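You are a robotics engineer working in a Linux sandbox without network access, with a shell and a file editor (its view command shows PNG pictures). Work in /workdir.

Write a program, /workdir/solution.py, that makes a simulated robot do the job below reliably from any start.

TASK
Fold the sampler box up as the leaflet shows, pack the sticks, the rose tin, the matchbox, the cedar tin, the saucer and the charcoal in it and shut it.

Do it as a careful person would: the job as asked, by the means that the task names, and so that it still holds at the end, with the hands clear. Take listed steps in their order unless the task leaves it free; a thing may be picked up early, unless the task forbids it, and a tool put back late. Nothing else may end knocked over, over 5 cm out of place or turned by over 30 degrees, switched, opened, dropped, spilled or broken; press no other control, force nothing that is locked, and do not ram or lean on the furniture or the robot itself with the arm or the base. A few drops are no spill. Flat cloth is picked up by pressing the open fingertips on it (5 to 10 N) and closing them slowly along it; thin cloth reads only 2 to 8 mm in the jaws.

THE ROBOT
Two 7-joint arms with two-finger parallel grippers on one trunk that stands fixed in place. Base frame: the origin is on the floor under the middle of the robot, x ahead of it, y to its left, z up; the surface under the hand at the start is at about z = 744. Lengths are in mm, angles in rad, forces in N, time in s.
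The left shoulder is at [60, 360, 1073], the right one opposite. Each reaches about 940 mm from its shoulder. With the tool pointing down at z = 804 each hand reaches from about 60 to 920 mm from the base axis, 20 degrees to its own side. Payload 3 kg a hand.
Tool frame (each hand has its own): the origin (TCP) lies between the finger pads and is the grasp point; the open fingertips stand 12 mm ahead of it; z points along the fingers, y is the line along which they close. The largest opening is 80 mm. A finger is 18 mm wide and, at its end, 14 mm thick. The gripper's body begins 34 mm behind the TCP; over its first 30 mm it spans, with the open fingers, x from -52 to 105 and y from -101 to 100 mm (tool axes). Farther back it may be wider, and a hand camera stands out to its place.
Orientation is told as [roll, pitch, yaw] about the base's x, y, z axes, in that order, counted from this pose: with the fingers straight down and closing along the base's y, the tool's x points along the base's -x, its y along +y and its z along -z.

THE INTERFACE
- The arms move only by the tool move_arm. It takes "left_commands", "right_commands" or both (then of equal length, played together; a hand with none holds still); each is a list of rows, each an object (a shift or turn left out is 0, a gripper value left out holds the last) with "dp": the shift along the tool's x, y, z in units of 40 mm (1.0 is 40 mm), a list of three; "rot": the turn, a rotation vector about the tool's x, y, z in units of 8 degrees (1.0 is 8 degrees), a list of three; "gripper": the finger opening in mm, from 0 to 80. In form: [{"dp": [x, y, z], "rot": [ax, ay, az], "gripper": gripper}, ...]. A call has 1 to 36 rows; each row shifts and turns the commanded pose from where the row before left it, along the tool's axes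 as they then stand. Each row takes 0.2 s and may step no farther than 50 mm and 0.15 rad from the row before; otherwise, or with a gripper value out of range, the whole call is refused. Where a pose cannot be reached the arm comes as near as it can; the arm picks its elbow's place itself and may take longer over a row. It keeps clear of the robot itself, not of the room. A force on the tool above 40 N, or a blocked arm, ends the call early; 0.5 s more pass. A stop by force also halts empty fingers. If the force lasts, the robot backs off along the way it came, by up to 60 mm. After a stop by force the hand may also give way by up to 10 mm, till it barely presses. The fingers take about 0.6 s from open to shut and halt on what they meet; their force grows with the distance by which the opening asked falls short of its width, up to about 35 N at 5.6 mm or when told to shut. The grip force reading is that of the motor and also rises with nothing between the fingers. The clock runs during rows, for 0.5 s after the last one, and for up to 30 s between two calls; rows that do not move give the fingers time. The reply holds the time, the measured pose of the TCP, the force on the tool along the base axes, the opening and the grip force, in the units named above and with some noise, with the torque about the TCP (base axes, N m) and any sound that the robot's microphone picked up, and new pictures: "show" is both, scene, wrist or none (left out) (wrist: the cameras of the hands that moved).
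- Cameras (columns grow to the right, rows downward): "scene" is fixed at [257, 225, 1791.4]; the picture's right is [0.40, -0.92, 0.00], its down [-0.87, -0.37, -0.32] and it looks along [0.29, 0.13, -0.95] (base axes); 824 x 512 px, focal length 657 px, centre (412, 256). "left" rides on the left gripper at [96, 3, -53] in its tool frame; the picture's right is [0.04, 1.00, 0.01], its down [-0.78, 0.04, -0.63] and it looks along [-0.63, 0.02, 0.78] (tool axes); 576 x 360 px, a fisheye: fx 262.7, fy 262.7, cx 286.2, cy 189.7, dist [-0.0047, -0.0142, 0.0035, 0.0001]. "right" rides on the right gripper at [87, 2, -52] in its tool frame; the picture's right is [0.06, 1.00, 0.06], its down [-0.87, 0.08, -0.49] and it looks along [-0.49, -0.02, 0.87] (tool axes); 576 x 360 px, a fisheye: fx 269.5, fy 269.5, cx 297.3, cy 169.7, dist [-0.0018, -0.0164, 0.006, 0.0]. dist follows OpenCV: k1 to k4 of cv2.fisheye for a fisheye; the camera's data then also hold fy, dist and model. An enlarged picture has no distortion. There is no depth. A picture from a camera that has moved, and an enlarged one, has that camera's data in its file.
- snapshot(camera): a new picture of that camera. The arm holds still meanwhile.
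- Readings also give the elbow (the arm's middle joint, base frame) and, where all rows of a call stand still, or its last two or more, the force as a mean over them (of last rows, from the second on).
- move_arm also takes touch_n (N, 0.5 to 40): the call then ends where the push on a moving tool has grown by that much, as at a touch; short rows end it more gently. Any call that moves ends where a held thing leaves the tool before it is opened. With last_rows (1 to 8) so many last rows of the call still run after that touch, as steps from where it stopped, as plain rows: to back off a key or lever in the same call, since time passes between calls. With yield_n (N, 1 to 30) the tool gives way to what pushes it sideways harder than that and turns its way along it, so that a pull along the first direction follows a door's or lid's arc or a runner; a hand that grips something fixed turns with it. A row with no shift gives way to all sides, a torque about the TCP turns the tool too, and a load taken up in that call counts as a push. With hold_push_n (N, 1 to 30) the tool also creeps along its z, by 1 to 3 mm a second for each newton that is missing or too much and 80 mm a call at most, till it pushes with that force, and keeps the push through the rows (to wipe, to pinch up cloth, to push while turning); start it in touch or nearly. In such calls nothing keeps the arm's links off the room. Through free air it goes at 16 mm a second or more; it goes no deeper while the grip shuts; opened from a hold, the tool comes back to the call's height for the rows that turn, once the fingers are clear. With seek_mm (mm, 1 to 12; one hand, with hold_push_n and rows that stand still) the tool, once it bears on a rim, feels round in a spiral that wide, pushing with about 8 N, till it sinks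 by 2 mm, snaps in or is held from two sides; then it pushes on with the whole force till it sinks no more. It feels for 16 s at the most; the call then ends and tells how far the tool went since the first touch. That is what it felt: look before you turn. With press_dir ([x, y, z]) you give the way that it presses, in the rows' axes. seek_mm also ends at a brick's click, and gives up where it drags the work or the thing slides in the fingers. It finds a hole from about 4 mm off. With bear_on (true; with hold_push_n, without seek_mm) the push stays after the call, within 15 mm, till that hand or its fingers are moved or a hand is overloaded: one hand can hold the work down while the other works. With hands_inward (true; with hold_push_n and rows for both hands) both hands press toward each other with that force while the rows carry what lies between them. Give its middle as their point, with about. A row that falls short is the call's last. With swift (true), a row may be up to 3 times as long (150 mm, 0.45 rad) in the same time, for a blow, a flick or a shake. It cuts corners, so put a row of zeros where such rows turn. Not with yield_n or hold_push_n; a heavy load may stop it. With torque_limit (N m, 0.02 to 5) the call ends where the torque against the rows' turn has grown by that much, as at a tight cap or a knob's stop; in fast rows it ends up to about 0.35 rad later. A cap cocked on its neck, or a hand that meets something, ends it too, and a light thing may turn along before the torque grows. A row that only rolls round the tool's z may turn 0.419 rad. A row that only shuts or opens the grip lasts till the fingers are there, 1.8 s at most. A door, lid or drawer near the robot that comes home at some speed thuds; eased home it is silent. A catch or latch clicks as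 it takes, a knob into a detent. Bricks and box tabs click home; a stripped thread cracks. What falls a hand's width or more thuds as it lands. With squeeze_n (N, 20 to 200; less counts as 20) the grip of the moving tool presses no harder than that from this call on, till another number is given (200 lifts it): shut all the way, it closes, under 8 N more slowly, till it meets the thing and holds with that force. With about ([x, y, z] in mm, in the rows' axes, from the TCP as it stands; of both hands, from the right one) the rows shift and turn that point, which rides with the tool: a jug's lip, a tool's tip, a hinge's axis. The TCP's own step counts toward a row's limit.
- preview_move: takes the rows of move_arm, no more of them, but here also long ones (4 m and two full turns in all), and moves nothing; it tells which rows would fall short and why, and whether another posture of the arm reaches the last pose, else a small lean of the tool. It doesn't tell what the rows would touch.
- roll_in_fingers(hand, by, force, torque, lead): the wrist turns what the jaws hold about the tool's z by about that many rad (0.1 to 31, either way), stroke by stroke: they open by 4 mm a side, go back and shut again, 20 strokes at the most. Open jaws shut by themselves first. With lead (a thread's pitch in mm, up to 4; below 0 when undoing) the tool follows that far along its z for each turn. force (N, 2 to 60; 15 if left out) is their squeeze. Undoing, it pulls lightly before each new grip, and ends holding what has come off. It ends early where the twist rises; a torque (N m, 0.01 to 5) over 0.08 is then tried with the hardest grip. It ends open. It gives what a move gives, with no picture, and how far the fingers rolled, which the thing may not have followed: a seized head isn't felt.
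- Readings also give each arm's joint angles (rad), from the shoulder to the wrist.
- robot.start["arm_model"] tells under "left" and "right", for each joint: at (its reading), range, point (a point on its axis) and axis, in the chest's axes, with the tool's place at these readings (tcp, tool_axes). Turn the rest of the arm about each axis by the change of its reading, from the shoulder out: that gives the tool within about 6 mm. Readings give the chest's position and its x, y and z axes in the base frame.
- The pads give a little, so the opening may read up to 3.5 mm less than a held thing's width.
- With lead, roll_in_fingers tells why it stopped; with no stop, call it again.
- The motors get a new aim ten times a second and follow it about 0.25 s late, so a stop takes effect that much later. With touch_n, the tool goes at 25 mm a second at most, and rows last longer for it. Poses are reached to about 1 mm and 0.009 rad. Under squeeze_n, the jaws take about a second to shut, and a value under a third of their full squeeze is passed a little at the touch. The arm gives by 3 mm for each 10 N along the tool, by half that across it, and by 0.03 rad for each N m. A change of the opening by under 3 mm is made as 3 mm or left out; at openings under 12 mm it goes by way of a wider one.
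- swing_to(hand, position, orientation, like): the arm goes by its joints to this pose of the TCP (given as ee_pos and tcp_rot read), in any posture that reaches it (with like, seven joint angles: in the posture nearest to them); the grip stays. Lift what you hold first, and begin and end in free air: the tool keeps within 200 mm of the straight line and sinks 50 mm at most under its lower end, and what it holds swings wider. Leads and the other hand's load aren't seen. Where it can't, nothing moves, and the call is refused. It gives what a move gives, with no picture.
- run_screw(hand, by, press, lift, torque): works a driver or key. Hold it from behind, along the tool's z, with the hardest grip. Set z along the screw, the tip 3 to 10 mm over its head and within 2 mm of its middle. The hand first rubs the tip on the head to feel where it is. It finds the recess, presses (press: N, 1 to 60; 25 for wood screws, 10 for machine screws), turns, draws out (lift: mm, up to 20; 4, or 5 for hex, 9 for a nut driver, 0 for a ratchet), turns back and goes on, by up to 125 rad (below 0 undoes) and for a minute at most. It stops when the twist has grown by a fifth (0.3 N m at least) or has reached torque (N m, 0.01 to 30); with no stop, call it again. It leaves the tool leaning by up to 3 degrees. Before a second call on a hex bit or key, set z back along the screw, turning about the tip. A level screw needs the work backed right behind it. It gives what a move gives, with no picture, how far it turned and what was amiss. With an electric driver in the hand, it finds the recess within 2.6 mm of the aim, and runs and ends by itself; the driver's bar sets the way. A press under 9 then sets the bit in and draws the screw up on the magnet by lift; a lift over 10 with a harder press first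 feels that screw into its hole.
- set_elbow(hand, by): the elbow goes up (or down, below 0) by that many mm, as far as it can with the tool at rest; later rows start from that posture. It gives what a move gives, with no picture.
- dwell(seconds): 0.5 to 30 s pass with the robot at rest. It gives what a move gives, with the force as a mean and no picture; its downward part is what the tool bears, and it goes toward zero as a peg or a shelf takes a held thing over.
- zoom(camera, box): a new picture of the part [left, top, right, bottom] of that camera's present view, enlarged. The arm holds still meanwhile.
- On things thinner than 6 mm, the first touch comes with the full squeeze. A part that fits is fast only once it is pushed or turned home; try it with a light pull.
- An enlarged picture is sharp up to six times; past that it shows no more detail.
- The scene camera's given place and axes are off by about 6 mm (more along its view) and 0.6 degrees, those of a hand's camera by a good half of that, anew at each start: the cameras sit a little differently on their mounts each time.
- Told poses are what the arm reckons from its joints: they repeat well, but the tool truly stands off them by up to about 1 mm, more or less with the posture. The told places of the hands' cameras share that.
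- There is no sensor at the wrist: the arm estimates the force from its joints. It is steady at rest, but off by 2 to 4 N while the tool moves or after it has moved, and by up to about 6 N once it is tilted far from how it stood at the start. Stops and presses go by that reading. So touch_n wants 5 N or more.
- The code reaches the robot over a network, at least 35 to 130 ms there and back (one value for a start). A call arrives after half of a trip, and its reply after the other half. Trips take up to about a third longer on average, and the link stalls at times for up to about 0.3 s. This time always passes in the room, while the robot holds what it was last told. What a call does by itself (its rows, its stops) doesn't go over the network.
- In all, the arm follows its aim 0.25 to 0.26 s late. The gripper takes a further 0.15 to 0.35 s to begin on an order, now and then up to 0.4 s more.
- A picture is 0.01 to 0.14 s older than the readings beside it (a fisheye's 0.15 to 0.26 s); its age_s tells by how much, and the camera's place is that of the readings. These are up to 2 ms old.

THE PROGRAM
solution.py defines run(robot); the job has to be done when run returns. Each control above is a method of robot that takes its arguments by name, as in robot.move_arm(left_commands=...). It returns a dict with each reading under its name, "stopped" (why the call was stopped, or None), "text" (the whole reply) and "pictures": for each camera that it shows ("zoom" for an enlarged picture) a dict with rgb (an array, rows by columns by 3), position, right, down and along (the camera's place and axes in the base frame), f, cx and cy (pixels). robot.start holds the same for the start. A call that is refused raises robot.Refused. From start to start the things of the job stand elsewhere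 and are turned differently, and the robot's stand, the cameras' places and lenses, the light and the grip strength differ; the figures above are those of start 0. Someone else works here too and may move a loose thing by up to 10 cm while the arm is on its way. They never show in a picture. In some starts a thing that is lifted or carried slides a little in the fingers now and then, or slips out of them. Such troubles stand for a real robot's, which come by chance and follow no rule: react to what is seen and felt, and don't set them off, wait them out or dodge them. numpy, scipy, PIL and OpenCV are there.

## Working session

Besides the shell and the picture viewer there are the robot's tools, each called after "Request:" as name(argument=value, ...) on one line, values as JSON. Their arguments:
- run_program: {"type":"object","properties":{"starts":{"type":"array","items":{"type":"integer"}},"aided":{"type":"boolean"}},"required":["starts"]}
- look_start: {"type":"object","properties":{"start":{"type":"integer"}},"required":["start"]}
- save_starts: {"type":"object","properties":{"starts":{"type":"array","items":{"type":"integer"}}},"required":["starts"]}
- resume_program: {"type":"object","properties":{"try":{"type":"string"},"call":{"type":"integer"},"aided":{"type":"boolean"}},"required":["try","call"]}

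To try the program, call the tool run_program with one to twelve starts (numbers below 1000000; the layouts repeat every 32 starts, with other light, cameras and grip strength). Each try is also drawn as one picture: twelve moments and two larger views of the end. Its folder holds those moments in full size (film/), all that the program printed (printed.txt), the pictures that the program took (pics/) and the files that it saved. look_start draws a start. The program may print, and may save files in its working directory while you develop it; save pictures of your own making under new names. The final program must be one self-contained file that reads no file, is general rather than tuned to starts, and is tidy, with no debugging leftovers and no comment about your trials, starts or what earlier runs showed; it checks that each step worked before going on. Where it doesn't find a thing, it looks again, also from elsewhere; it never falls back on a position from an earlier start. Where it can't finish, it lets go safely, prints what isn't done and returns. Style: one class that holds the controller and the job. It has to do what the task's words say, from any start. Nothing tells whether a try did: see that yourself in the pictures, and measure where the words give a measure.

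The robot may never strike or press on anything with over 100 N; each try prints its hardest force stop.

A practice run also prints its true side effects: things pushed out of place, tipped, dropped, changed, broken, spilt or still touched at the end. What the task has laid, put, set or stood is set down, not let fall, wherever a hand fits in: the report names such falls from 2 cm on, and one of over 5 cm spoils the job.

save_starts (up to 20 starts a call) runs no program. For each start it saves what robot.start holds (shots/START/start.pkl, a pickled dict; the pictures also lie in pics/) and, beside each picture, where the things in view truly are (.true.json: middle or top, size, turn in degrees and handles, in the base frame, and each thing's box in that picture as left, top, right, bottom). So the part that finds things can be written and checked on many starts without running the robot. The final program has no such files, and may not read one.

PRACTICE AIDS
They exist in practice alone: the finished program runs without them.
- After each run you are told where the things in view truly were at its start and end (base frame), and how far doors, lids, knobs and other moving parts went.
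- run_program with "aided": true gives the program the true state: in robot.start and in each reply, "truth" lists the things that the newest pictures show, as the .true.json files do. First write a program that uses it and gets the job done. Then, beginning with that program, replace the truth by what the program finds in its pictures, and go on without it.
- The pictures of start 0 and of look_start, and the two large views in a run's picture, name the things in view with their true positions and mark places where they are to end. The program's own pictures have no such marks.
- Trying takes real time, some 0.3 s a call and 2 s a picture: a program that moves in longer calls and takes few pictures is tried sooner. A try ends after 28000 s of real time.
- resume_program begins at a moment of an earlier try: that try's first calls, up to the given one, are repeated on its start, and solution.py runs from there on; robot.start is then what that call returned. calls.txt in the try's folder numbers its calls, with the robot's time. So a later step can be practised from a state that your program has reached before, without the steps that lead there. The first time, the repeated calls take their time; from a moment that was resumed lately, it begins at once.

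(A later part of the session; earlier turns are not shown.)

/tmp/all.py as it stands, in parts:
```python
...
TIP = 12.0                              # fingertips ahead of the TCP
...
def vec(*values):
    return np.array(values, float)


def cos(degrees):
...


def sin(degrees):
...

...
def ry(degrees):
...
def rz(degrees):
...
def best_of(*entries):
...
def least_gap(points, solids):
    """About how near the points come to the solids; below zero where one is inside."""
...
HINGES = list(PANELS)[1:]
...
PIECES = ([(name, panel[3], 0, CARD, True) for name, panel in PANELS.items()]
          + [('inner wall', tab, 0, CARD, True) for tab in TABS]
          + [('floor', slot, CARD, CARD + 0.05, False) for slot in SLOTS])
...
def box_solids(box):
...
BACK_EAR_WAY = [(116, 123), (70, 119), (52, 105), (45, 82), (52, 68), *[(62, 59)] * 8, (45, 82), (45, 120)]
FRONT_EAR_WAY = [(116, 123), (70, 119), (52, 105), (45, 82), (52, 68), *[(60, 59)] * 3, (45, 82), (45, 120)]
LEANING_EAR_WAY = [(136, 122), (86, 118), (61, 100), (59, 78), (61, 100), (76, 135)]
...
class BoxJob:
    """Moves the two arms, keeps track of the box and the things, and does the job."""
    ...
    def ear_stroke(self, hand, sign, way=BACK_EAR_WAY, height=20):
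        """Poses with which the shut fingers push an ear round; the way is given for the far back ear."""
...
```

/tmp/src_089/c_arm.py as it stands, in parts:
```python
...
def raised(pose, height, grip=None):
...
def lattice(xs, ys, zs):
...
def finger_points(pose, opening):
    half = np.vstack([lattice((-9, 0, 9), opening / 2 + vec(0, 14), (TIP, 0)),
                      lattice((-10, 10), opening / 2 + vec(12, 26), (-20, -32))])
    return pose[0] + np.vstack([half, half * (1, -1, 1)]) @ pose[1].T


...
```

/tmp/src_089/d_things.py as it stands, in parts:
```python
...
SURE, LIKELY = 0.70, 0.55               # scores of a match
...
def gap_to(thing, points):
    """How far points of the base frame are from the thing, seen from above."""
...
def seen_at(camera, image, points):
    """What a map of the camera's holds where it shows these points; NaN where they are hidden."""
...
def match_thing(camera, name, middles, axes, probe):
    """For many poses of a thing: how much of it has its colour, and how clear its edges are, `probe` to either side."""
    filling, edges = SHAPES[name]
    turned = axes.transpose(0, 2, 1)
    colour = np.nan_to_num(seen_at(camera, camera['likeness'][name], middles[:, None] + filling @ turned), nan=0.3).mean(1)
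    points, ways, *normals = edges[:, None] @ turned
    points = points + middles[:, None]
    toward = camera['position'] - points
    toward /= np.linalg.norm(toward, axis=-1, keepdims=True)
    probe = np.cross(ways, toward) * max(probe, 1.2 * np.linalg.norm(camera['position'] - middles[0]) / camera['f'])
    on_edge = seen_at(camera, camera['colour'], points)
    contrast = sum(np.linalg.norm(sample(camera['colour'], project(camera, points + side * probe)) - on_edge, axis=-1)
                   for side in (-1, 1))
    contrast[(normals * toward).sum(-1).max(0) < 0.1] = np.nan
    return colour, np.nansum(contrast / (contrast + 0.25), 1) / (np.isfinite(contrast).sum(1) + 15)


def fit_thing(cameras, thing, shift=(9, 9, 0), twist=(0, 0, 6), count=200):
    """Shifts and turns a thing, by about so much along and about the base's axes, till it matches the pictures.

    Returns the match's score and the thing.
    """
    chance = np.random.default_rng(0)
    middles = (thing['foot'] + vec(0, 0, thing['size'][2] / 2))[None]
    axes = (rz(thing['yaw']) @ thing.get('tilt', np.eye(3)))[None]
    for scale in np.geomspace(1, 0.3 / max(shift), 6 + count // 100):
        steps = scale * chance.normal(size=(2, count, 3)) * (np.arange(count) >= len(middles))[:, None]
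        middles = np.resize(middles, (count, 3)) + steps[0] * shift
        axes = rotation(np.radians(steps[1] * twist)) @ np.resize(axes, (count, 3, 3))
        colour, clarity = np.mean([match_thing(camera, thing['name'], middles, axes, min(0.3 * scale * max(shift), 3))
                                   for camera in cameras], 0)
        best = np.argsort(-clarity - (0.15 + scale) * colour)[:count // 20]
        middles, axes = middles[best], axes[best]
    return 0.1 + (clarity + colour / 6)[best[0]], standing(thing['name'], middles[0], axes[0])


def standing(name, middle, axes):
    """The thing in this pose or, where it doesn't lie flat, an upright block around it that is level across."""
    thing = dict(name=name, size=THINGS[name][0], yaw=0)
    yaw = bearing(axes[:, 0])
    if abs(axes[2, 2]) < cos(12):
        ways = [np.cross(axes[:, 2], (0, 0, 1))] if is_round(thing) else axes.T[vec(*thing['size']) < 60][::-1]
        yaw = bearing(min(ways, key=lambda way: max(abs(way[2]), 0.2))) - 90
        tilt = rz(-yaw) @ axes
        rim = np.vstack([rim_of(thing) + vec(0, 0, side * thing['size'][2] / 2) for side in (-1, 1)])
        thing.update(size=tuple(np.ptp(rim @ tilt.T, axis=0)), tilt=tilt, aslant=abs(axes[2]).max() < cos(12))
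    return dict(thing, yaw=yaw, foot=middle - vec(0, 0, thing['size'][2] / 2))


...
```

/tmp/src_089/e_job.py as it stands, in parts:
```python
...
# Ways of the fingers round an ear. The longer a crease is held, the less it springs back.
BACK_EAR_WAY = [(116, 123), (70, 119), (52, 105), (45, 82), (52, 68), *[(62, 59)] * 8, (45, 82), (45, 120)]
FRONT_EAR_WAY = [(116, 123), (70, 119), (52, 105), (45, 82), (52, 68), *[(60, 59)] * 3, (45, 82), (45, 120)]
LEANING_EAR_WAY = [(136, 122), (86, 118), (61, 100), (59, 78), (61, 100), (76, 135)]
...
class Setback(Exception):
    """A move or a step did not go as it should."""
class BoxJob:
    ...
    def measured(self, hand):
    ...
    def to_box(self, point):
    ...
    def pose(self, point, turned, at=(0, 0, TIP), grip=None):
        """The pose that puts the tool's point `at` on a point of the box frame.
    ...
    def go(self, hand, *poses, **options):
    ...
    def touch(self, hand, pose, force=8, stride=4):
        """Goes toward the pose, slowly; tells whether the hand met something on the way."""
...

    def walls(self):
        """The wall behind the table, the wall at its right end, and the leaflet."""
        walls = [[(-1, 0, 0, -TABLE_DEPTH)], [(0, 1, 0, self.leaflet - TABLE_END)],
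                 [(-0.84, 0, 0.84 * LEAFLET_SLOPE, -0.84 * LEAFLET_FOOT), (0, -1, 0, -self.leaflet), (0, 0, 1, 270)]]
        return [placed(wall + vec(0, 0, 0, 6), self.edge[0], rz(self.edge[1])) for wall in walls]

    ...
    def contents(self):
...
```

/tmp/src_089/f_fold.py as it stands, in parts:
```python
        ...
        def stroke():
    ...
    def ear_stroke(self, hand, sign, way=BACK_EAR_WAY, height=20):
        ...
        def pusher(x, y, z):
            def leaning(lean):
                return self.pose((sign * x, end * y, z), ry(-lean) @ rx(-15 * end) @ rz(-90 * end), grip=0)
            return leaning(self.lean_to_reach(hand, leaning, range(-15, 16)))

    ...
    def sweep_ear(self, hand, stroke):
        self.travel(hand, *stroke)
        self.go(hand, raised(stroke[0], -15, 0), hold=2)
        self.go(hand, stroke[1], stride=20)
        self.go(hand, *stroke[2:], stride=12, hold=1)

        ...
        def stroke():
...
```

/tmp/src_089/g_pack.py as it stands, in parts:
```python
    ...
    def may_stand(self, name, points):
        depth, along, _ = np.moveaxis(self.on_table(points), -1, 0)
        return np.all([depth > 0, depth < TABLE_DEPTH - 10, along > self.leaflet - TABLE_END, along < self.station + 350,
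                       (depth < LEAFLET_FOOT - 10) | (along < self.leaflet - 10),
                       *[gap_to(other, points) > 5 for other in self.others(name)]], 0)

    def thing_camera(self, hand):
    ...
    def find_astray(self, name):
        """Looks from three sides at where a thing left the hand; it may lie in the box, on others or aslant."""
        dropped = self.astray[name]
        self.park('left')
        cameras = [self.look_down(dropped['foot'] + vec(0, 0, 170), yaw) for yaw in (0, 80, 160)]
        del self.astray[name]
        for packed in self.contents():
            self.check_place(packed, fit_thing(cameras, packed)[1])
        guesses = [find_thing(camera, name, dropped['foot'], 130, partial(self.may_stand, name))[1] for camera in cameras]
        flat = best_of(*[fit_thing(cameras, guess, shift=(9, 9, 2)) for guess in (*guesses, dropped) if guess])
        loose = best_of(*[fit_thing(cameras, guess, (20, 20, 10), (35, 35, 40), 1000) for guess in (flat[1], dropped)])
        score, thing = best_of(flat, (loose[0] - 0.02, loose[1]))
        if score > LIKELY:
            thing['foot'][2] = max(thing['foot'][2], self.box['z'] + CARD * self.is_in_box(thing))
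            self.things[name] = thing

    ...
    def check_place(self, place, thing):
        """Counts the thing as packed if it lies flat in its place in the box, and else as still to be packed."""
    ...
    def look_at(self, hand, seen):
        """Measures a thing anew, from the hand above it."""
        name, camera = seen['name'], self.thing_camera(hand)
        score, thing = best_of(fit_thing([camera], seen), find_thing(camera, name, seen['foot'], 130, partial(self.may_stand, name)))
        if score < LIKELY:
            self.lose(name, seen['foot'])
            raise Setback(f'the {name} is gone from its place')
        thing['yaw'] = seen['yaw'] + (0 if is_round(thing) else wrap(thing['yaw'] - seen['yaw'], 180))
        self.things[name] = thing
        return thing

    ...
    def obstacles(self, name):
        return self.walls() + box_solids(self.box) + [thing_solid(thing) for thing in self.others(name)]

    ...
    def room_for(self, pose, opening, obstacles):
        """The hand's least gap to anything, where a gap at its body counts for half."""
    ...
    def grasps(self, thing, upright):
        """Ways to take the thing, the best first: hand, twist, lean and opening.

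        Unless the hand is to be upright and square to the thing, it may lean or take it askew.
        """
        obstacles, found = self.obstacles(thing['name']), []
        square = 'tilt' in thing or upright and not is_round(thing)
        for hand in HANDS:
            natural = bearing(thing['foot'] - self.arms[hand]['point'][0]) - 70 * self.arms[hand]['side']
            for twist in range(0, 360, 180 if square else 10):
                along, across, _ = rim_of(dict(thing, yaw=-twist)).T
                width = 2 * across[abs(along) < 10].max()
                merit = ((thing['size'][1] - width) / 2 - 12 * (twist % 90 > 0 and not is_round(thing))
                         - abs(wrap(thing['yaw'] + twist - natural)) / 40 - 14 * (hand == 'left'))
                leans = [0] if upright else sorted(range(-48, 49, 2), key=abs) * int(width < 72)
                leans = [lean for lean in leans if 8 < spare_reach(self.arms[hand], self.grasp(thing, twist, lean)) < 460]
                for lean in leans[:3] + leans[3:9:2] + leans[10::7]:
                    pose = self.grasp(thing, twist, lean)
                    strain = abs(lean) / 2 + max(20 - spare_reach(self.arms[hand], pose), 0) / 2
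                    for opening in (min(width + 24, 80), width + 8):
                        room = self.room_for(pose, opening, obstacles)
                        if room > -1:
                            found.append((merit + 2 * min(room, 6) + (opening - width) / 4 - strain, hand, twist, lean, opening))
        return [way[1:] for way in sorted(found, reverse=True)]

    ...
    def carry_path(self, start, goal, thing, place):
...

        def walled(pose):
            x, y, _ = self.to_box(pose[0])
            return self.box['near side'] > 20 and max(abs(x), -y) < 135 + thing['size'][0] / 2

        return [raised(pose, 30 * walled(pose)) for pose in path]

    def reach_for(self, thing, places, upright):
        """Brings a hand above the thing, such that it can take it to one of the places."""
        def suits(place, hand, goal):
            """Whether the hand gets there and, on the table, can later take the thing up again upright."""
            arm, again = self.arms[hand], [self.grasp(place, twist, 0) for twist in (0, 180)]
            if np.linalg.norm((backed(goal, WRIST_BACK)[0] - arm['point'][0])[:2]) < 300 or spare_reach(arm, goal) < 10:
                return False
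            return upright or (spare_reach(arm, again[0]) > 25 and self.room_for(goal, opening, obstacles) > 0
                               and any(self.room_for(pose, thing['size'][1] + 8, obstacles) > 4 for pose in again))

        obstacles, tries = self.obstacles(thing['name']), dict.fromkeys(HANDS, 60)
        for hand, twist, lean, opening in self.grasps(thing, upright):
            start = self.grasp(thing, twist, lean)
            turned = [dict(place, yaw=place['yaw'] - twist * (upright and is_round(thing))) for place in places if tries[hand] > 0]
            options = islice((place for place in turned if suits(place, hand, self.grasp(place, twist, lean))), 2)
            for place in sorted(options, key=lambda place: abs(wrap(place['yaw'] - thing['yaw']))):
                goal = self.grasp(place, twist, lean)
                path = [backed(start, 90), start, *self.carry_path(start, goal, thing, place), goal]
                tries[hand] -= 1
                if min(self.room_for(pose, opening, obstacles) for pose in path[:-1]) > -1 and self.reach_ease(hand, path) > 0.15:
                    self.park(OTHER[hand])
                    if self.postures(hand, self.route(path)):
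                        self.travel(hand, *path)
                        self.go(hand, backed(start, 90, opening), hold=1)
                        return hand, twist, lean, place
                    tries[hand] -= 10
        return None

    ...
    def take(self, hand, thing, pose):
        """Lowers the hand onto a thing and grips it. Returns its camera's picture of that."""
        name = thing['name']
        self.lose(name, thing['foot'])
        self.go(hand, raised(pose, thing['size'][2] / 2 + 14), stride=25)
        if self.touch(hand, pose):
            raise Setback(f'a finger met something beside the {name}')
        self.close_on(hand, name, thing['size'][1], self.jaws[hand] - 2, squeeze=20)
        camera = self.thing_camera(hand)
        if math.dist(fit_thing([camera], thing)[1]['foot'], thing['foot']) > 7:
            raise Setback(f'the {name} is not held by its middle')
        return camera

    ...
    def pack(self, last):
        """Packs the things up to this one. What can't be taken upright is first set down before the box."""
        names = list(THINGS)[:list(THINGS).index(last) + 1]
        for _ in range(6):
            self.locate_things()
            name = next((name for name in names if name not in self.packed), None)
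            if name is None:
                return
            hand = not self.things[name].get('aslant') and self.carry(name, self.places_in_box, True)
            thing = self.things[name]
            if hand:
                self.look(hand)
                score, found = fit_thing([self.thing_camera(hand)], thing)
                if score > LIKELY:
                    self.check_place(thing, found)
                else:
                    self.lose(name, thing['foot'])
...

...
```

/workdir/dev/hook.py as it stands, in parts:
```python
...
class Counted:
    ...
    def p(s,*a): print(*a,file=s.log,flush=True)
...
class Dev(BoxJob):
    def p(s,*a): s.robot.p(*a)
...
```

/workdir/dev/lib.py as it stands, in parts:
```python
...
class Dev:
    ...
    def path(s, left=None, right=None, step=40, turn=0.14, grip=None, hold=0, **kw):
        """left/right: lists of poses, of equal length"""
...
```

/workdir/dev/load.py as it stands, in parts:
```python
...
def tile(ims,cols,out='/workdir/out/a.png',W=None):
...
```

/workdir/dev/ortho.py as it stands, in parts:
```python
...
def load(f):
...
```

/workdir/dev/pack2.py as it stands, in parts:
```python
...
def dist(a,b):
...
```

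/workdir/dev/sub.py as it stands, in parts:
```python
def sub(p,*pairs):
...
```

View /workdir/out/a.png

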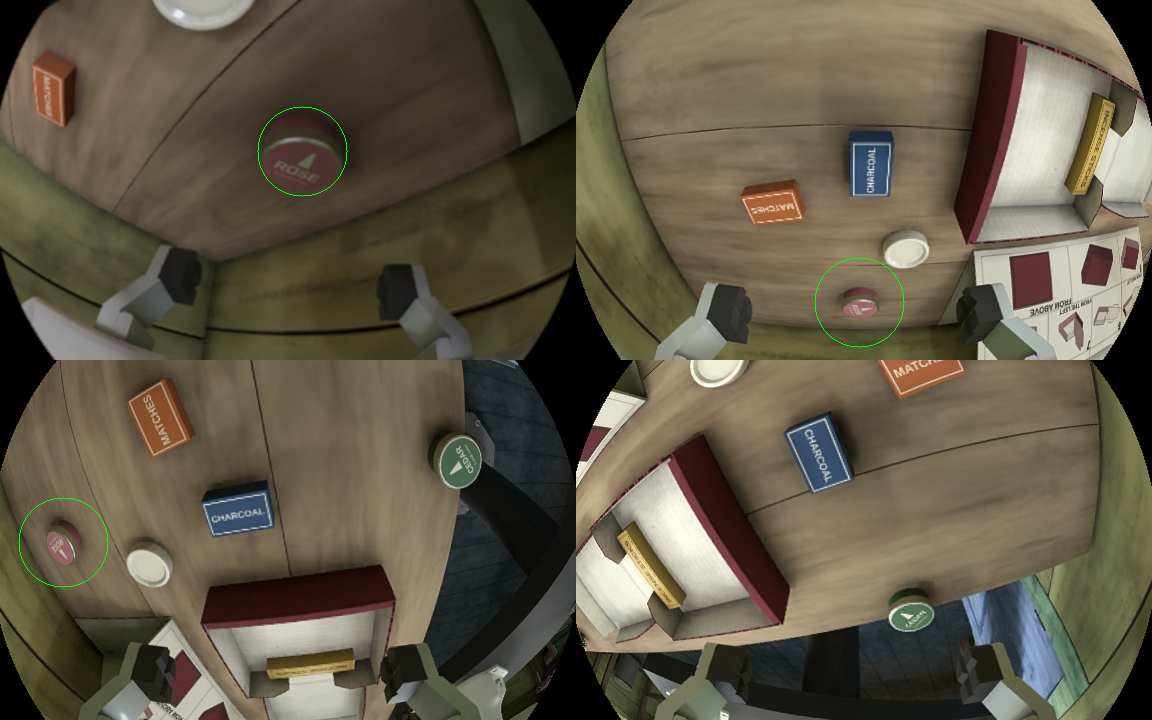

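```bash
cd /workdir; dev/py <<'EOF'
from sub import *
sub('src/d_things.py',
'''    """For many poses of a thing: how much of it has its colour, and how clear its edges are, `probe` to either side."""''',
'''    """For many poses of a thing: how much its points have its colour, and how clear its edges are, `probe` to either side."""''',
"colour = np.nan_to_num(seen_at(camera, camera['likeness'][name], middles[:, None] + filling @ turned), nan=0.3).mean(1)",
"colour = seen_at(camera, camera['likeness'][name], middles[:, None] + filling @ turned)",
"    return colour, np.nansum(contrast / (contrast + 0.25), 1) / (np.isfinite(contrast).sum(1) + 15)\n",
'''    return colour, contrast / (contrast + 0.25)
''',
"""        colour, clarity = np.mean([match_thing(camera, thing['name'], middles, axes, min(0.3 * scale * max(shift), 3))
                                   for camera in cameras], 0)
""","""        probe = min(0.3 * scale * max(shift), 3)
        colour, clarity = map(np.hstack, zip(*[match_thing(camera, thing['name'], middles, axes, probe) for camera in cameras]))
        colour, clarity = np.nan_to_num(colour, nan=0.3).mean(1), np.nansum(clarity, 1) / (np.isfinite(clarity).sum(1) + 15)
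""",
"def standing(name, middle, axes):",'''def refit_thing(cameras, thing):
    """Like fit_thing, but a thing that is still in its place is believed more readily."""
    score, found = fit_thing(cameras, thing)
    return score + 0.1 * (math.dist(found['foot'], thing['foot']) < 7), found


def standing(name, middle, axes):''')
sub('src/c_arm.py',
"""    half = np.vstack([lattice((-9, 0, 9), opening / 2 + vec(0, 14), (TIP, 0)),
                      lattice((-10, 10), opening / 2 + vec(12, 26), (-20, -32))])
""","""    across = opening / 2 + np.linspace(0, 14, 5)
    half = np.vstack([lattice(np.linspace(-9, 9, 6), across, (TIP,)), lattice((-10, 10), across + 12, (-20, -32))])
""")
sub('src/e_job.py',"def walls(self):","def walls(self, margin=6):","vec(0, 0, 0, 6)","vec(0, 0, 0, margin)")
sub('src/g_pack.py',
"depth > 0, depth","depth > -15, depth",
"""        for packed in self.contents():
            self.check_place(packed, fit_thing(cameras, packed)[1])
""","""        for packed in self.contents():
            score, thing = refit_thing(cameras, packed)
            if score > SURE and gap_to(packed, dropped['foot']) < 70:
                self.check_place(packed, thing)
""",
"best_of(fit_thing([camera], seen), find_thing","best_of(refit_thing([camera], seen), find_thing",
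"return self.walls() + box_solids(self.box) + [thing","return self.walls(3) + box_solids(self.box) + [thing",
"if room > -1:","if room > 0.5:","for pose in path[:-1]) > -1 and","for pose in path[:-1]) > 0.5 and",
"self.room_for(goal, opening, obstacles) > 0\n","self.room_for(goal, opening, obstacles) > 2\n",
"""        if self.touch(hand, pose):
            raise Setback(f'a finger""","""        if self.touch(hand, pose) and self.measured(hand)[0][2] > pose[0][2] + 4:
            raise Setback(f'a finger""",
"self.go(hand, raised(pose, thing['size'][2] / 2 + 14), stride=25)","self.go(hand, raised(pose, 55 if self.is_by_wall(pose, thing) else thing['size'][2] / 2 + 14), stride=25)",
"""        camera = self.thing_camera(hand)
        if math.dist(fit_thing([camera], thing)[1]['foot'], thing['foot']) > 7:
""","""        camera = self.thing_camera(hand)
        if pose[1][2, 2] < -cos(10) and math.dist(fit_thing([camera], thing)[1]['foot'], thing['foot']) > 8:
""",
"""
        def walled(pose):
            x, y, _ = self.to_box(pose[0])
            return self.box['near side'] > 20 and max(abs(x), -y) < 135 + thing['size'][0] / 2

        return [raised(pose, 30 * walled(pose)) for pose in path]
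""","""        return [raised(pose, 30 * self.is_by_wall(pose, thing)) for pose in path]

    def is_by_wall(self, pose, thing):
        x, y, _ = self.to_box(pose[0])
        return self.box['near side'] > 20 and max(abs(x), -y) < 135 + thing['size'][0] / 2
""",
"score, found = fit_thing([self.thing_camera(hand)], thing)","score, found = refit_thing([self.thing_camera(hand)], thing)")
EOF
M=1 ; sed -n '/fold_back_ears/,/raise_back/p' runs/089_start0/log.txt | cut -c1-220 | head -32; echo;  sed -n '/fold_front_ears/,/SETBACK/p' runs/089_start9/log.txt | cut -c1-220 | head -22;  sed -n '/clear_space/,/review/p' runs/089_start4/log.txt | grep -v '^    m' | cut -c1-150;  sed -n '/pack_sticks/,/pack_matchbox/p' runs/089_start0/log.txt | grep  '^  [AF]' | cut -c1-150
```

```text
== fold_back_ears MARK 189 401s
    m #190 pinch:4 r[-3 -83 148] F[-0 -0 0] w30.2 c142
    m #191 travel r[0 -83 148] F[-1 -0 1] w30.2 [0.3 1.0 1.0 1.3 -0.8 1.2 -2.5] [318 -201 1195]
    m #192 pinch:5 r[-0 -83 61] F[1 -1 1] w33.4 c173
    m #193 pinch:6 r[0 -83 26] F[-1 -1 1] w33.4 c176
    m #194 pinch:8 r[0 -83 26] F[-1 -2 2] w9.6 c177
    m #195 shift_tray:7 r[0 -83 26] F[-1 -2 2] w9.6 c177
    m #196 shift_tray:10 l[48 210 120] F[-3 -0 1] w27.8 r[-0 -83 26] F[0 1 1] w9.6 c201
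    m #197 shift_tray:11 r[1 -83 26] F[-2 -1 9] w9.6 c199
  L #199 shift_tray:12 0.88 mv[1 0 0] err[-0.1 0.5 0.2] y0.2
    m #200 sweep_ear:1 l[47 211 149] F[-2 -1 -2] w27.8 r[0 -83 26] F[-2 -2 10] w9.6 c197
    m #201 travel l[-116 123 149] F[-1 -1 0] w27.8 [1.1 -0.8 -1.4 2.9 -0.7 0.7 -0.5] [33 586 1307]
    m #202 sweep_ear:2 l[-116 123 65] F[-2 -2 -0] w0.0 r[1 -83 26] F[-1 -1 9] w9.6 c108
    m #203 sweep_ear:3 l[-116 123 23] F[-2 -1 1] w0.5 c125
!! SETBACK stopped in row 3 (left hand): the force on the tool passed its limit at 83 N (the readings are from after the stop); the commanded pose is now the mea [('fold_back_ears', 1501), ('sweep_ear', 1398), ('go', 999
  L #206 setback  err[-0.1 0.5 0.2] y0.2 NBE=-2(3)
    m #208 let_go:10 l[-105 135 64] F[-2 1 -1] w0.0 c121
    m #209 let_go:8 r[1 -83 26] F[-0 -0 0] w49.4 c120
    m #210 let_go:10 r[0 -83 71] F[0 -1 -2] w49.4 c140
    m #211 review:5 l[-104 135 258] F[-4 -1 -1] w0.0 c106
    m #212 travel l[-5 225 270] F[-4 -2 -0] w0.0 [0.8 -1.0 -1.0 2.6 -0.8 1.3 -0.6] [-43 583 1289]
    m #213 review:5 r[-1 -84 258] F[-1 0 2] w49.4 c183
    m #214 travel r[-35 -112 271] F[0 -0 -0] w49.4 [0.2 1.1 1.2 1.0 -1.0 1.6 -1.1] [332 -227 1195]
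    m #215 review:6 l[-5 225 270] F[-2 -1 -1] w79.9 r[-35 -112 271] F[0 -0 -0] w79.4 c235
  L #217 review:7 0.96 mv[0 0 0] err[-0.3 0.3 0.2] y0.2
    m #218 travel r[0 -84 148] F[-1 -1 1] w79.4 [0.4 1.2 0.9 0.8 -0.9 1.4 -2.7] [317 -167 1127]
    m #219 pinch:5 r[-0 -83 61] F[-2 -1 1] w33.1 c196
    m #220 pinch:6 r[-0 -83 26] F[-0 1 1] w33.1 c203
    m #221 pinch:8 r[-0 -83 26] F[-0 1 1] w9.6 c203
    m #222 shift_tray:7 r[-0 -83 26] F[-0 0 1] w9.6 c203
    m #223 shift_tray:10 l[-5 225 270] F[-3 -3 -0] w79.9 r[-0 -83 26] F[-0 -0 0] w9.6 c206
    m #224 shift_tray:11 r[0 -84 26] F[-3 -2 9] w9.6 c205

== fold_front_ears MARK 110 200s
    m #111 shift_blank:4 l[87 62 28] F[-0 -1 3] w2.8 c175
  L #113 shift_blank:5 0.81 mv[0 -9 0] err[0.3 -0.8 0.3] y0.4 FS=89
    m #114 sweep_ear:1 r[-99 -115 148] F[0 -1 1] w28.0 c172
    m #115 travel r[-136 -122 149] F[1 -1 2] w28.0 [-0.3 -0.4 0.9 2.8 1.0 0.9 -1.6] [-9 -273 1380]
    m #116 sweep_ear:2 r[-136 -122 65] F[-0 0 2] w0.0 c191
    m #117 sweep_ear:3 r[-137 -122 28] F[0 -1 3] w0.0 c189
    m #118 sweep_ear:4 r[-77 -135 79] F[-1 -0 0] w0.0 c189
  L #120 fold_front_ear:12 0.64 mv[-0 -0 -0] err[0.4 -0.4 1.3] y-0.5 TILT1 NFE=13(11)
!! SETBACK the near front ear stands at 13 degrees [('fold_front_ears', 1414), ('require', 1159)]
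== clear_space MARK 27 37s
  S #36 sti[0.4 -0.4 -0.7]y0 ros[0.8 -0.2 -0.7] mat[-0.1 0.1 -0.7]y-0 ced[1.7 0.3 -0.7] sau[0.3 2.5 0.3] cha[0.3 0.6 -0.7]y-0
  A #39 r sau[0.3 -0.8 0.3] mv3
!! SETBACK a finger met something beside the saucer [('clear_space', 1866), ('carry', 1813), ('take', 1832)]
  L #44 setback  err[0.3 -0.4 -0.2] y-0.3
  A #354 l sti[0.2 -1.0 -0.3]y-0 mv2
  F #378 sticks 24s sti[0.1 1.1 -0.3]y-0 [57 -169 0] [115 26 20] None
  A #382 l sti[0.0 -0.8 -0.3]y-0 mv2
  A #405 r ros[0.1 0.7 -0.3] mv1
  F #431 rose tin 17s ros[0.8 0.4 -0.9] [4 -159 1] [48 48 22] None
  A #434 r ros[-0.3 -0.4 -0.9] mv1
```

```bash
cd /workdir; sed -n '/#224 /,/raise_back/p' runs/089_start0/log.txt | cut -c1-170 | head -9; sed -n '/#120 /,/roll_front/p' runs/089_start9/log.txt | grep -E 'L #|sweep|travel r' | cut -c1-170 | head -12; grep -E '^ *20[3-5]\b' runs/089_start0/calls.txt | cut -c1-400; dev/py <<'EOF'
from load import *
a=cv2.imread('/workdir/runs/089_start0/fit206.jpg')[:,:,::-1]; b=cv2.imread('/workdir/runs/089_start9/fit120.jpg')[:,:,::-1]; c=cv2.imread('/workdir/runs/089_start0/fit199.jpg')[:,:576,::-1]
tile([a,np.hstack([c,b])],1)
EOF
```

```text
    m #224 shift_tray:11 r[0 -84 26] F[-3 -2 9] w9.6 c205
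  L #226 shift_tray:12 0.95 mv[-0 -0 0] err[0.6 0.7 -0.8] y-0.0
    m #227 travel l[-116 123 149] F[-2 -0 -1] w79.9 [1.1 -0.8 -1.4 2.9 -0.7 0.8 -0.4] [32 600 1293]
    m #228 sweep_ear:2 l[-116 123 65] F[-2 0 -0] w0.0 r[1 -83 26] F[-3 -1 8] w9.6 c109
    m #229 sweep_ear:3 l[-117 123 20] F[-2 -1 0] w0.0 r[1 -83 26] F[-2 -1 8] w9.6 c127
    m #230 sweep_ear:4 l[-46 120 80] F[-2 -2 0] w0.0 r[1 -83 26] F[-2 -2 8] w9.6 c112
  L #231 fold_back_ears:5 0.94 mv[1 0 -0] err[0.8 0.1 0.2] y0.1 NBE=89
    m #232 shift_tray:7 r[0 -83 26] F[-0 -0 1] w9.6 c113
    m #233 shift_tray:10 l[3 120 80] F[-2 -1 -0] w0.0 r[-0 -83 26] F[0 -1 0] w9.6 c143
  L #120 fold_front_ear:12 0.64 mv[-0 -0 -0] err[0.4 -0.4 1.3] y-0.5 TILT1 NFE=13(11)
  L #123 setback  err[0.4 -0.4 1.3] y-0.5 TILT1
    m #131 travel r[-20 -110 270] F[0 -1 1] w0.0 [0.8 -0.3 -0.3 2.5 -0.1 0.9 -0.8] [63 -392 1398]
  L #134 review:7 0.81 mv[0 1 -0] err[0.1 -1.1 0.3] y-0.5 FS=68?
  L #141 shift_blank:5 0.80 mv[0 0 0] err[0.1 -0.8 0.3] y-0.5 FS=89
    m #142 travel r[-136 -122 149] F[1 0 2] w79.8 [-0.2 -0.4 0.9 2.8 1.0 0.9 -1.5] [0 -280 1384]
    m #143 sweep_ear:2 r[-137 -122 65] F[0 0 2] w0.0 c187
    m #144 sweep_ear:3 r[-136 -121 28] F[-0 1 1] w0.0 c183
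    m #145 sweep_ear:4 r[-77 -136 79] F[1 -0 1] w0.0 c186
  L #147 fold_front_ear:12 0.78 mv[0 1 -0] err[-0.3 -0.8 0.3] y-0.2 NFE=58
  L #150 shift_blank:5 0.77 mv[-1 1 -0] err[-0.1 -0.7 0.3] y-0.3
    m #151 sweep_ear:1 r[-75 -137 149] F[0 -2 0] w0.0 c199
203 294.9 s move_arm
204 295.0 s snapshot
205 295.1 s snapshot
```

View /workdir/out/a.png

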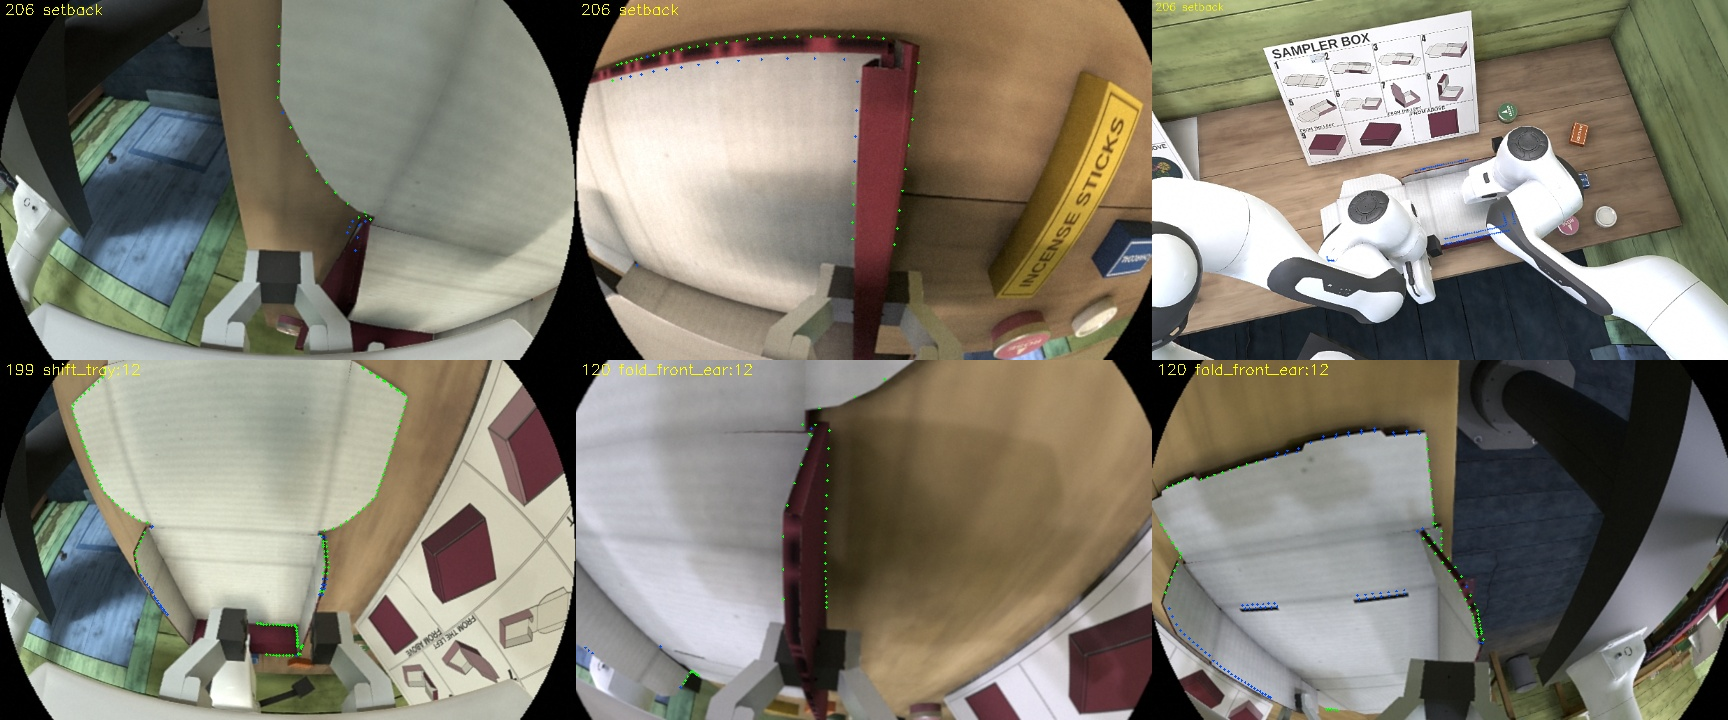

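```bash
cd /workdir; dev/py <<'EOF'
from load import *
j=BoxJob.__new__(BoxJob)
S=pickle.load(open('/workdir/runs/089_start0/states.pkl','rb')); j.__dict__.update(pickle.loads(S[189])['job'])
P=np.vstack([lattice(range(-30,31,2),range(-100,101,2),(-34,)),lattice(range(-52,-29,2),range(-40,41,2),(-35,)),lattice(range(60,111,2),range(-35,36,2),(-45,))])
for hand,sign,way,h,ns in (('left',-1,BACK_EAR_WAY,20,90),('left',1,BACK_EAR_WAY,20,90),('right',1,FRONT_EAR_WAY,20,62),('right',-1,LEANING_EAR_WAY,28,62)):
    j.box.update({n:0 for n in HINGES}); j.box.update({'near side':ns,'far side':90}); o=[]
    for lean in (-15,-8,0,8,15):
        j.lean_to_reach=lambda *a:lean
        st=j.ear_stroke(hand,sign,way,h); sol=[s for s,p in zip(box_solids(j.box),PIECES) if 'ear' not in p[0]]
        o.append('%.0f/%.0f'%(least_gap(st[1][0]+P@st[1][1].T,box_solids(j.box)),min(least_gap(p[0]+P@p[1].T,sol) for p in st)))
    print(hand,sign,o)
del j.lean_to_reach
for r,m,hand,way,h in (('089_start0',199,'left',BACK_EAR_WAY,20),('089_start9',113,'right',LEANING_EAR_WAY,28)):
    j.__dict__.update(pickle.loads(list(pickle.load(open('/workdir/runs/%s/states.pkl'%r,'rb')).values())[3])['job']); j.box=pickle.load(open('/workdir/runs/%s/look%03d.pkl'%(r,m),'rb'))['box']
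    print([round(math.degrees(math.asin((rz(-j.box['yaw'])@p[1][:,2])[0]))) for p in j.ear_stroke(hand,-1,way,h)])
EOF
```

```text
left -1 ['10/20', '13/24', '19/30', '20/36', '22/34']
left 1 ['22/4', '20/5', '19/9', '13/11', '10/12']
right 1 ['21/3', '20/5', '18/9', '13/11', '10/13']
right -1 ['17/34', '19/38', '22/44', '27/46', '32/42']
[-14, -14, -14, -11, -4, -3, -4, -4, -4, -4, -4, -4, -4, -4, -4, -11, -14]
[-14, -14, -14, -9, -3, -9, -14, -14]
```

```bash
cd /workdir; dev/py <<'EOF'
from sub import *
sub('src/e_job.py',"BACK_EAR_WAY = [(116, 123)","BACK_EAR_WAY = [(121, 123)","FRONT_EAR_WAY = [(116, 123)","FRONT_EAR_WAY = [(121, 123)")
sub('src/f_fold.py',"return self.pose((sign * x, end * y, z), ry(-lean)","return self.pose((sign * x + 20 * sin(lean), end * y, z), ry(-lean)",
"leaning, range(-15, 16)))","leaning, range(-15 if hand == 'left' else 0, 16)))","self.go(hand, stroke[1], stride=20)","self.go(hand, stroke[1], stride=8)")
EOF
cd dev; time OMP_NUM_THREADS=1 python3 t_dry.py | cut -c1-200 | sed 's/,st,ro,ma,ce,sa,ch//' | grep -E 'FAIL|:|L'
```

```text
0 628s ro,sa,95.,55.,145,95,145,120,95/-24,120.,Lst,Lst,ro,Lma,Lma,Lce,sa,Lch  the flap:jumpl-7
1 562s ch,95..........,st,ro,ma,ce,ce,sa,ch cedar tin:limr-1
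2 567s ce,95...,120,95..,200..,ch  far side:elbow-1
3 596s 95,95/-8,95,145.,95..,170..,st,ro,ma,ce,ce,sa,sa,ch,ch near side:platr-6 ront ears:limr-1
5 585s ce,95..........,st,ro,ro,ma,ma,ce,sa,ch  rose tin:limr-7
7 609s st,sa,ch,95.......,120..,st,ro,ma,ma,ce,sa,ch  far side:elbow-1
10 555s 95,145,95.....,170..,st,ro,ma,ma,ce,sa,sa,ch ront ears:limr-4
11 614s st,ce,95..........,st,ro,ro,ma,ce,sa,sa,ch  rose tin:limr-1
12 566s ro,95..........,ch near side:clear-2
14 564s ch,95..........,st,ro,ma,ce,ce,sa,ch  far side:elbow-1
16 565s ch,75,95......,120..,st,ro,ma,ma,ce,sa,ch back ears:liml-2
17 544s st,95.......,145..  far side:elbow-1 t the lid:liml-1
18 548s ma,95...,170,95,170,120,170>,170. near wing:elbow-1
21 545s 95..........,ch  far side:elbow-1
22 621s Lch,95...,145,95,145,120,170..,Lst,Lro,ro,Lma,Lma,Lce,Lsa,Lch,Lch :wall-8 near wing:clear-7  the flap:liml-10
23 570s ma,95...,120,95..,200..,st,ro,ma,ce,ce,sa,ch  far side:elbow-2
24 587s ma,sa,95.......,145..,ch near side:leafr-5
25 527s 95,120,95.,170,95,145,120,200.. ront ears:elbow-1
30 550s 95,75..,120,95..,200,170,95,st,ro,ma,ma,ce,sa,ch  far side:elbow-1 ront ears:elbow-1  matchbox:elbow-1
real	3m11.063s
user	6m16.303s
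sys	0m0.432s
```

```bash
cd /workdir; MF=5 dev/build; cp -r src /tmp/src_090
```

```text
(no output)
```

Request:
run_program(starts=[19,20,21,23,24,25,26,27,28,29,30,31], aided=true)

```text
start 19: the program ran to its end; ended at 721 s after 484 calls; force stops 0; side effects: none; picture: runs/090_start19/film.png
truly, at the start (base frame, mm): sampler box middle [532.0, -71.0, 739.0], turned -15.0 degrees; sticks middle [502.0, -563.0, 748.0], turned -30.0 degrees; sampler box inside top [532.0, -69.0, 741.0], turned -15.0 degrees; rose tin middle [621.0, -540.0, 749.0], turned 9.0 degrees; matchbox middle [433.0, -312.0, 746.0], turned 71.0 degrees; cedar tin middle [674.0, -407.0, 749.0], turned 176.0 degrees; saucer middle [564.0, -416.0, 746.0], turned -179.0 degrees; charcoal middle [598.0, -337.0, 748.0], turned -97.0 degrees; sampler box left side middle [424.0, -41.0, 739.0], turned to 0.0 degrees (shut 90.0, open 0.0); sampler box left back ear middle [454.0, 65.0, 739.0], turned to 0.0 degrees (shut 90.0, open 0.0); sampler box back wall middle [561.0, 37.0, 739.0], turned to -0.0 degrees (shut 90.0, open 0.0); sampler box left front ear middle [395.0, -150.0, 739.0], turned to -0.0 degrees (shut 90.0, open 0.0); sampler box front wall middle [502.0, -178.0, 739.0], turned to -0.0 degrees (shut 90.0, open 0.0); sampler box right side middle [639.0, -100.0, 739.0], turned to 0.0 degrees (shut 90.0, open 0.0); sampler box right back ear middle [668.0, 7.0, 739.0], turned to 0.0 degrees (shut 90.0, open 0.0); sampler box wall top middle [495.0, -205.0, 739.0], turned to -0.0 degrees (shut 90.0, open 0.0)
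truly, at the end (base frame, mm): sampler box inside top [497.0, -67.0, 741.0], turned -6.0 degrees; sampler box wall top middle [488.0, -152.0, 788.0], turned to 89.1 degrees (shut 90.0, open 0.0); sampler box front wall middle [488.0, -155.0, 764.0], turned to 89.4 degrees (shut 90.0, open 0.0); sampler box left front ear middle [431.0, -146.0, 764.0], turned to 89.6 degrees (shut 90.0, open 0.0); sampler box inner wall middle [489.0, -148.0, 764.0], turned to 90.1 degrees (shut 90.0, open 0.0); sampler box lid flap middle [489.0, -143.0, 761.0], turned to 85.0 degrees (shut 90.0, open 0.0); sampler box lid middle [498.0, -62.0, 785.0], turned to 94.7 degrees (shut 90.0, open 0.0); sampler box left side middle [411.0, -60.0, 764.0], turned to 89.6 degrees (shut 90.0, open 0.0); sampler box left lid wing middle [417.0, -56.0, 766.0], turned to 93.3 degrees (shut 90.0, open 0.0); yellow leaf bowl middle [597.0, 432.0, 753.0], turned -80.0 degrees; sampler box right side middle [583.0, -77.0, 764.0], turned to 89.6 degrees (shut 90.0, open 0.0); blue pond dish middle [648.0, 599.0, 752.0], turned -95.0 degrees; sampler box left back ear middle [447.0, 20.0, 764.0], turned to 89.5 degrees (shut 90.0, open 0.0); sampler box back wall middle [506.0, 19.0, 764.0], turned to 87.6 degrees (shut 90.0, open 0.0); pink leaf bowl middle [682.0, 425.0, 753.0], turned -130.0 degrees; box leaflet middle [798.0, -91.0, 870.0], turned -97.0 degrees
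truly, parts that move: sampler box left side turns from 90 (shut) to 0 (open) degrees: 0 at the start, 0 to 134.2 on the way, 89.6 at the end; sampler box left back ear turns from 90 (shut) to 0 (open) degrees: 0 at the start, -0.1 to 91.5 on the way, 89.5 at the end; sampler box back wall turns from 90 (shut) to 0 (open) degrees: -0 at the start, -2.6 to 90.5 on the way, 87.6 at the end; sampler box left front ear turns from 90 (shut) to 0 (open) degrees: -0 at the start, -0.1 to 108.4 on the way, 89.6 at the end; sampler box front wall turns from 90 (shut) to 0 (open) degrees: -0 at the start, -0 to 90.8 on the way, 89.4 at the end; sampler box right side turns from 90 (shut) to 0 (open) degrees: 0 at the start, 0 to 134.1 on the way, 89.6 at the end; sampler box right back ear turns from 90 (shut) to 0 (open) degrees: 0 at the start, -0.1 to 90.9 on the way, 89.5 at the end; sampler box wall top turns from 90 (shut) to 0 (open) degrees: -0 at the start, -0 to 98.8 on the way, 89.1 at the end

start 20: the program ran to its end; ended at 881 s after 582 calls; force stops 0; side effects: none; picture: runs/090_start20/film.png
truly, at the start (base frame, mm): sampler box middle [561.0, 38.0, 750.0], turned 13.0 degrees; sticks middle [488.0, -334.0, 759.0], turned 45.0 degrees; sampler box inside top [560.0, 40.0, 752.0], turned 13.0 degrees; rose tin middle [698.0, -386.0, 760.0], turned 48.0 degrees; matchbox middle [612.0, -183.0, 757.0], turned -61.0 degrees; cedar tin middle [486.0, -198.0, 760.0], turned 101.0 degrees; saucer middle [694.0, -277.0, 757.0], turned -126.0 degrees; charcoal middle [592.0, -389.0, 759.0], turned -135.0 degrees; sampler box left side middle [453.0, 12.0, 750.0], turned to 0.0 degrees (shut 90.0, open 0.0); sampler box left front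 ear middle [479.0, -97.0, 750.0], turned to -0.0 degrees (shut 90.0, open 0.0); sampler box front wall middle [587.0, -70.0, 750.0], turned to -0.0 degrees (shut 90.0, open 0.0); sampler box wall top middle [593.0, -97.0, 750.0], turned to -0.0 degrees (shut 90.0, open 0.0); sampler box left back ear middle [427.0, 120.0, 750.0], turned to 0.0 degrees (shut 90.0, open 0.0); sampler box inner wall middle [600.0, -124.0, 750.0], turned to 0.0 degrees (shut 90.0, open 0.0); sampler box back wall middle [535.0, 146.0, 750.0], turned to -0.0 degrees (shut 90.0, open 0.0); sampler box right side middle [669.0, 64.0, 750.0], turned to 0.0 degrees (shut 90.0, open 0.0)
truly, at the end (base frame, mm): green leaf bowl middle [446.0, 580.0, 764.0], turned -107.0 degrees; yellow leaf bowl middle [539.0, 585.0, 764.0], turned -72.0 degrees; pink leaf bowl middle [624.0, 590.0, 764.0], turned -122.0 degrees; sampler box left front ear middle [510.0, -47.0, 775.0], turned to 89.6 degrees (shut 90.0, open 0.0); sampler box wall top middle [567.0, -45.0, 800.0], turned to 89.2 degrees (shut 90.0, open 0.0); sampler box front wall middle [567.0, -49.0, 775.0], turned to 89.4 degrees (shut 90.0, open 0.0); sampler box inner wall middle [567.0, -41.0, 775.0], turned to 90.0 degrees (shut 90.0, open 0.0); sampler box left side middle [477.0, 35.0, 775.0], turned to 89.6 degrees (shut 90.0, open 0.0); sampler box left lid wing middle [483.0, 40.0, 777.0], turned to 92.9 degrees (shut 90.0, open 0.0); sampler box lid middle [564.0, 45.0, 796.0], turned to 94.7 degrees (shut 90.0, open 0.0)
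truly, parts that move: sampler box left side turns from 90 (shut) to 0 (open) degrees: 0 at the start, 0 to 132 on the way, 89.6 at the end; sampler box left front ear turns from 90 (shut) to 0 (open) degrees: -0 at the start, -0 to 109.7 on the way, 89.6 at the end; sampler box front wall turns from 90 (shut) to 0 (open) degrees: -0 at the start, -0 to 91.2 on the way, 89.4 at the end; sampler box wall top turns from 90 (shut) to 0 (open) degrees: -0 at the start, -0.1 to 98.8 on the way, 89.2 at the end; sampler box left back ear turns from 90 (shut) to 0 (open) degrees: 0 at the start, 0 to 91.1 on the way, 89.6 at the end; sampler box inner wall turns from 90 (shut) to 0 (open) degrees: 0 at the start, 0 to 108 on the way, 90 at the end; sampler box back wall turns from 90 (shut) to 0 (open) degrees: -0 at the start, -2.5 to 90.5 on the way, 87.6 at the end; sampler box right side turns from 90 (shut) to 0 (open) degrees: 0 at the start, 0 to 134.4 on the way, 89.6 at the end
pack the sticks the sticks is not between the fingers
pack the sticks the sticks is not held by its middle

start 21: the program ran to its end; ended at 702 s after 490 calls; force stops 0; side effects: burner leaf low tipped; burner leaf low was pushed out of place; picture: runs/090_start21/film.png
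truly, at the start (base frame, mm): sampler box middle [635.0, -20.0, 747.0], turned -4.0 degrees; sticks middle [550.0, -409.0, 756.0], turned -29.0 degrees; sampler box inside top [635.0, -18.0, 749.0], turned -4.0 degrees; rose tin middle [682.0, -443.0, 757.0], turned 38.0 degrees; matchbox middle [483.0, -472.0, 754.0], turned -109.0 degrees; cedar tin middle [712.0, -346.0, 757.0], turned 123.0 degrees; saucer middle [565.0, -300.0, 754.0], turned -157.0 degrees; charcoal middle [839.0, -440.0, 756.0], turned 105.0 degrees; sampler box left side middle [524.0, -12.0, 747.0], turned to 0.0 degrees (shut 90.0, open 0.0); sampler box left front ear middle [516.0, -124.0, 747.0], turned to -0.0 degrees (shut 90.0, open 0.0); sampler box left back ear middle [532.0, 99.0, 747.0], turned to 0.0 degrees (shut 90.0, open 0.0); sampler box front wall middle [627.0, -131.0, 747.0], turned to -0.0 degrees (shut 90.0, open 0.0); sampler box wall top middle [625.0, -158.0, 747.0], turned to -0.0 degrees (shut 90.0, open 0.0); sampler box inner wall middle [623.0, -186.0, 747.0], turned to 0.0 degrees (shut 90.0, open 0.0); sampler box back wall middle [643.0, 91.0, 747.0], turned to -0.0 degrees (shut 90.0, open 0.0); sampler box left lid wing middle [550.0, 208.0, 747.0], turned to 0.0 degrees (shut 90.0, open 0.0)
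truly, at the end (base frame, mm): sampler box middle [564.0, -11.0, 747.0], turned -10.0 degrees; sampler box wall top middle [550.0, -94.0, 797.0], turned to 80.7 degrees (shut 90.0, open 0.0); sampler box left front ear middle [493.0, -84.0, 772.0], turned to 89.6 degrees (shut 90.0, open 0.0); sampler box front wall middle [549.0, -97.0, 772.0], turned to 89.5 degrees (shut 90.0, open 0.0); sampler box inner wall middle [551.0, -90.0, 773.0], turned to 98.4 degrees (shut 90.0, open 0.0); green leaf bowl middle [630.0, 458.0, 761.0], turned -129.0 degrees; sampler box left side middle [479.0, 3.0, 772.0], turned to 89.6 degrees (shut 90.0, open 0.0); sampler box lid middle [565.0, -4.0, 793.0], turned to 94.7 degrees (shut 90.0, open 0.0); sampler box left lid wing middle [485.0, 7.0, 774.0], turned to 92.8 degrees (shut 90.0, open 0.0); sampler box right side middle [650.0, -26.0, 772.0], turned to 89.6 degrees (shut 90.0, open 0.0); yellow leaf bowl middle [717.0, 453.0, 761.0], turned -84.0 degrees; sampler box left back ear middle [520.0, 81.0, 772.0], turned to 89.7 degrees (shut 90.0, open 0.0)
truly, parts that move: sampler box left side turns from 90 (shut) to 0 (open) degrees: 0 at the start, 0 to 134.3 on the way, 89.6 at the end; sampler box left front ear turns from 90 (shut) to 0 (open) degrees: -0 at the start, -0.2 to 107.6 on the way, 89.6 at the end; sampler box left back ear turns from 90 (shut) to 0 (open) degrees: 0 at the start, -0.2 to 91.1 on the way, 89.7 at the end; sampler box front wall turns from 90 (shut) to 0 (open) degrees: -0 at the start, -0 to 91.2 on the way, 89.5 at the end; sampler box wall top turns from 90 (shut) to 0 (open) degrees: -0 at the start, -0 to 99 on the way, 80.7 at the end; sampler box inner wall turns from 90 (shut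) to 0 (open) degrees: 0 at the start, 0 to 109.2 on the way, 98.4 at the end; sampler box back wall turns from 90 (shut) to 0 (open) degrees: -0 at the start, -2.4 to 90.5 on the way, 87.6 at the end; sampler box left lid wing turns from 90 (shut) to 0 (open) degrees: 0 at the start, 0 to 172 on the way, 92.8 at the end

start 23: the program ran to its end; ended at 756 s after 502 calls; force stops 0; side effects: none; picture: runs/090_start23/film.png
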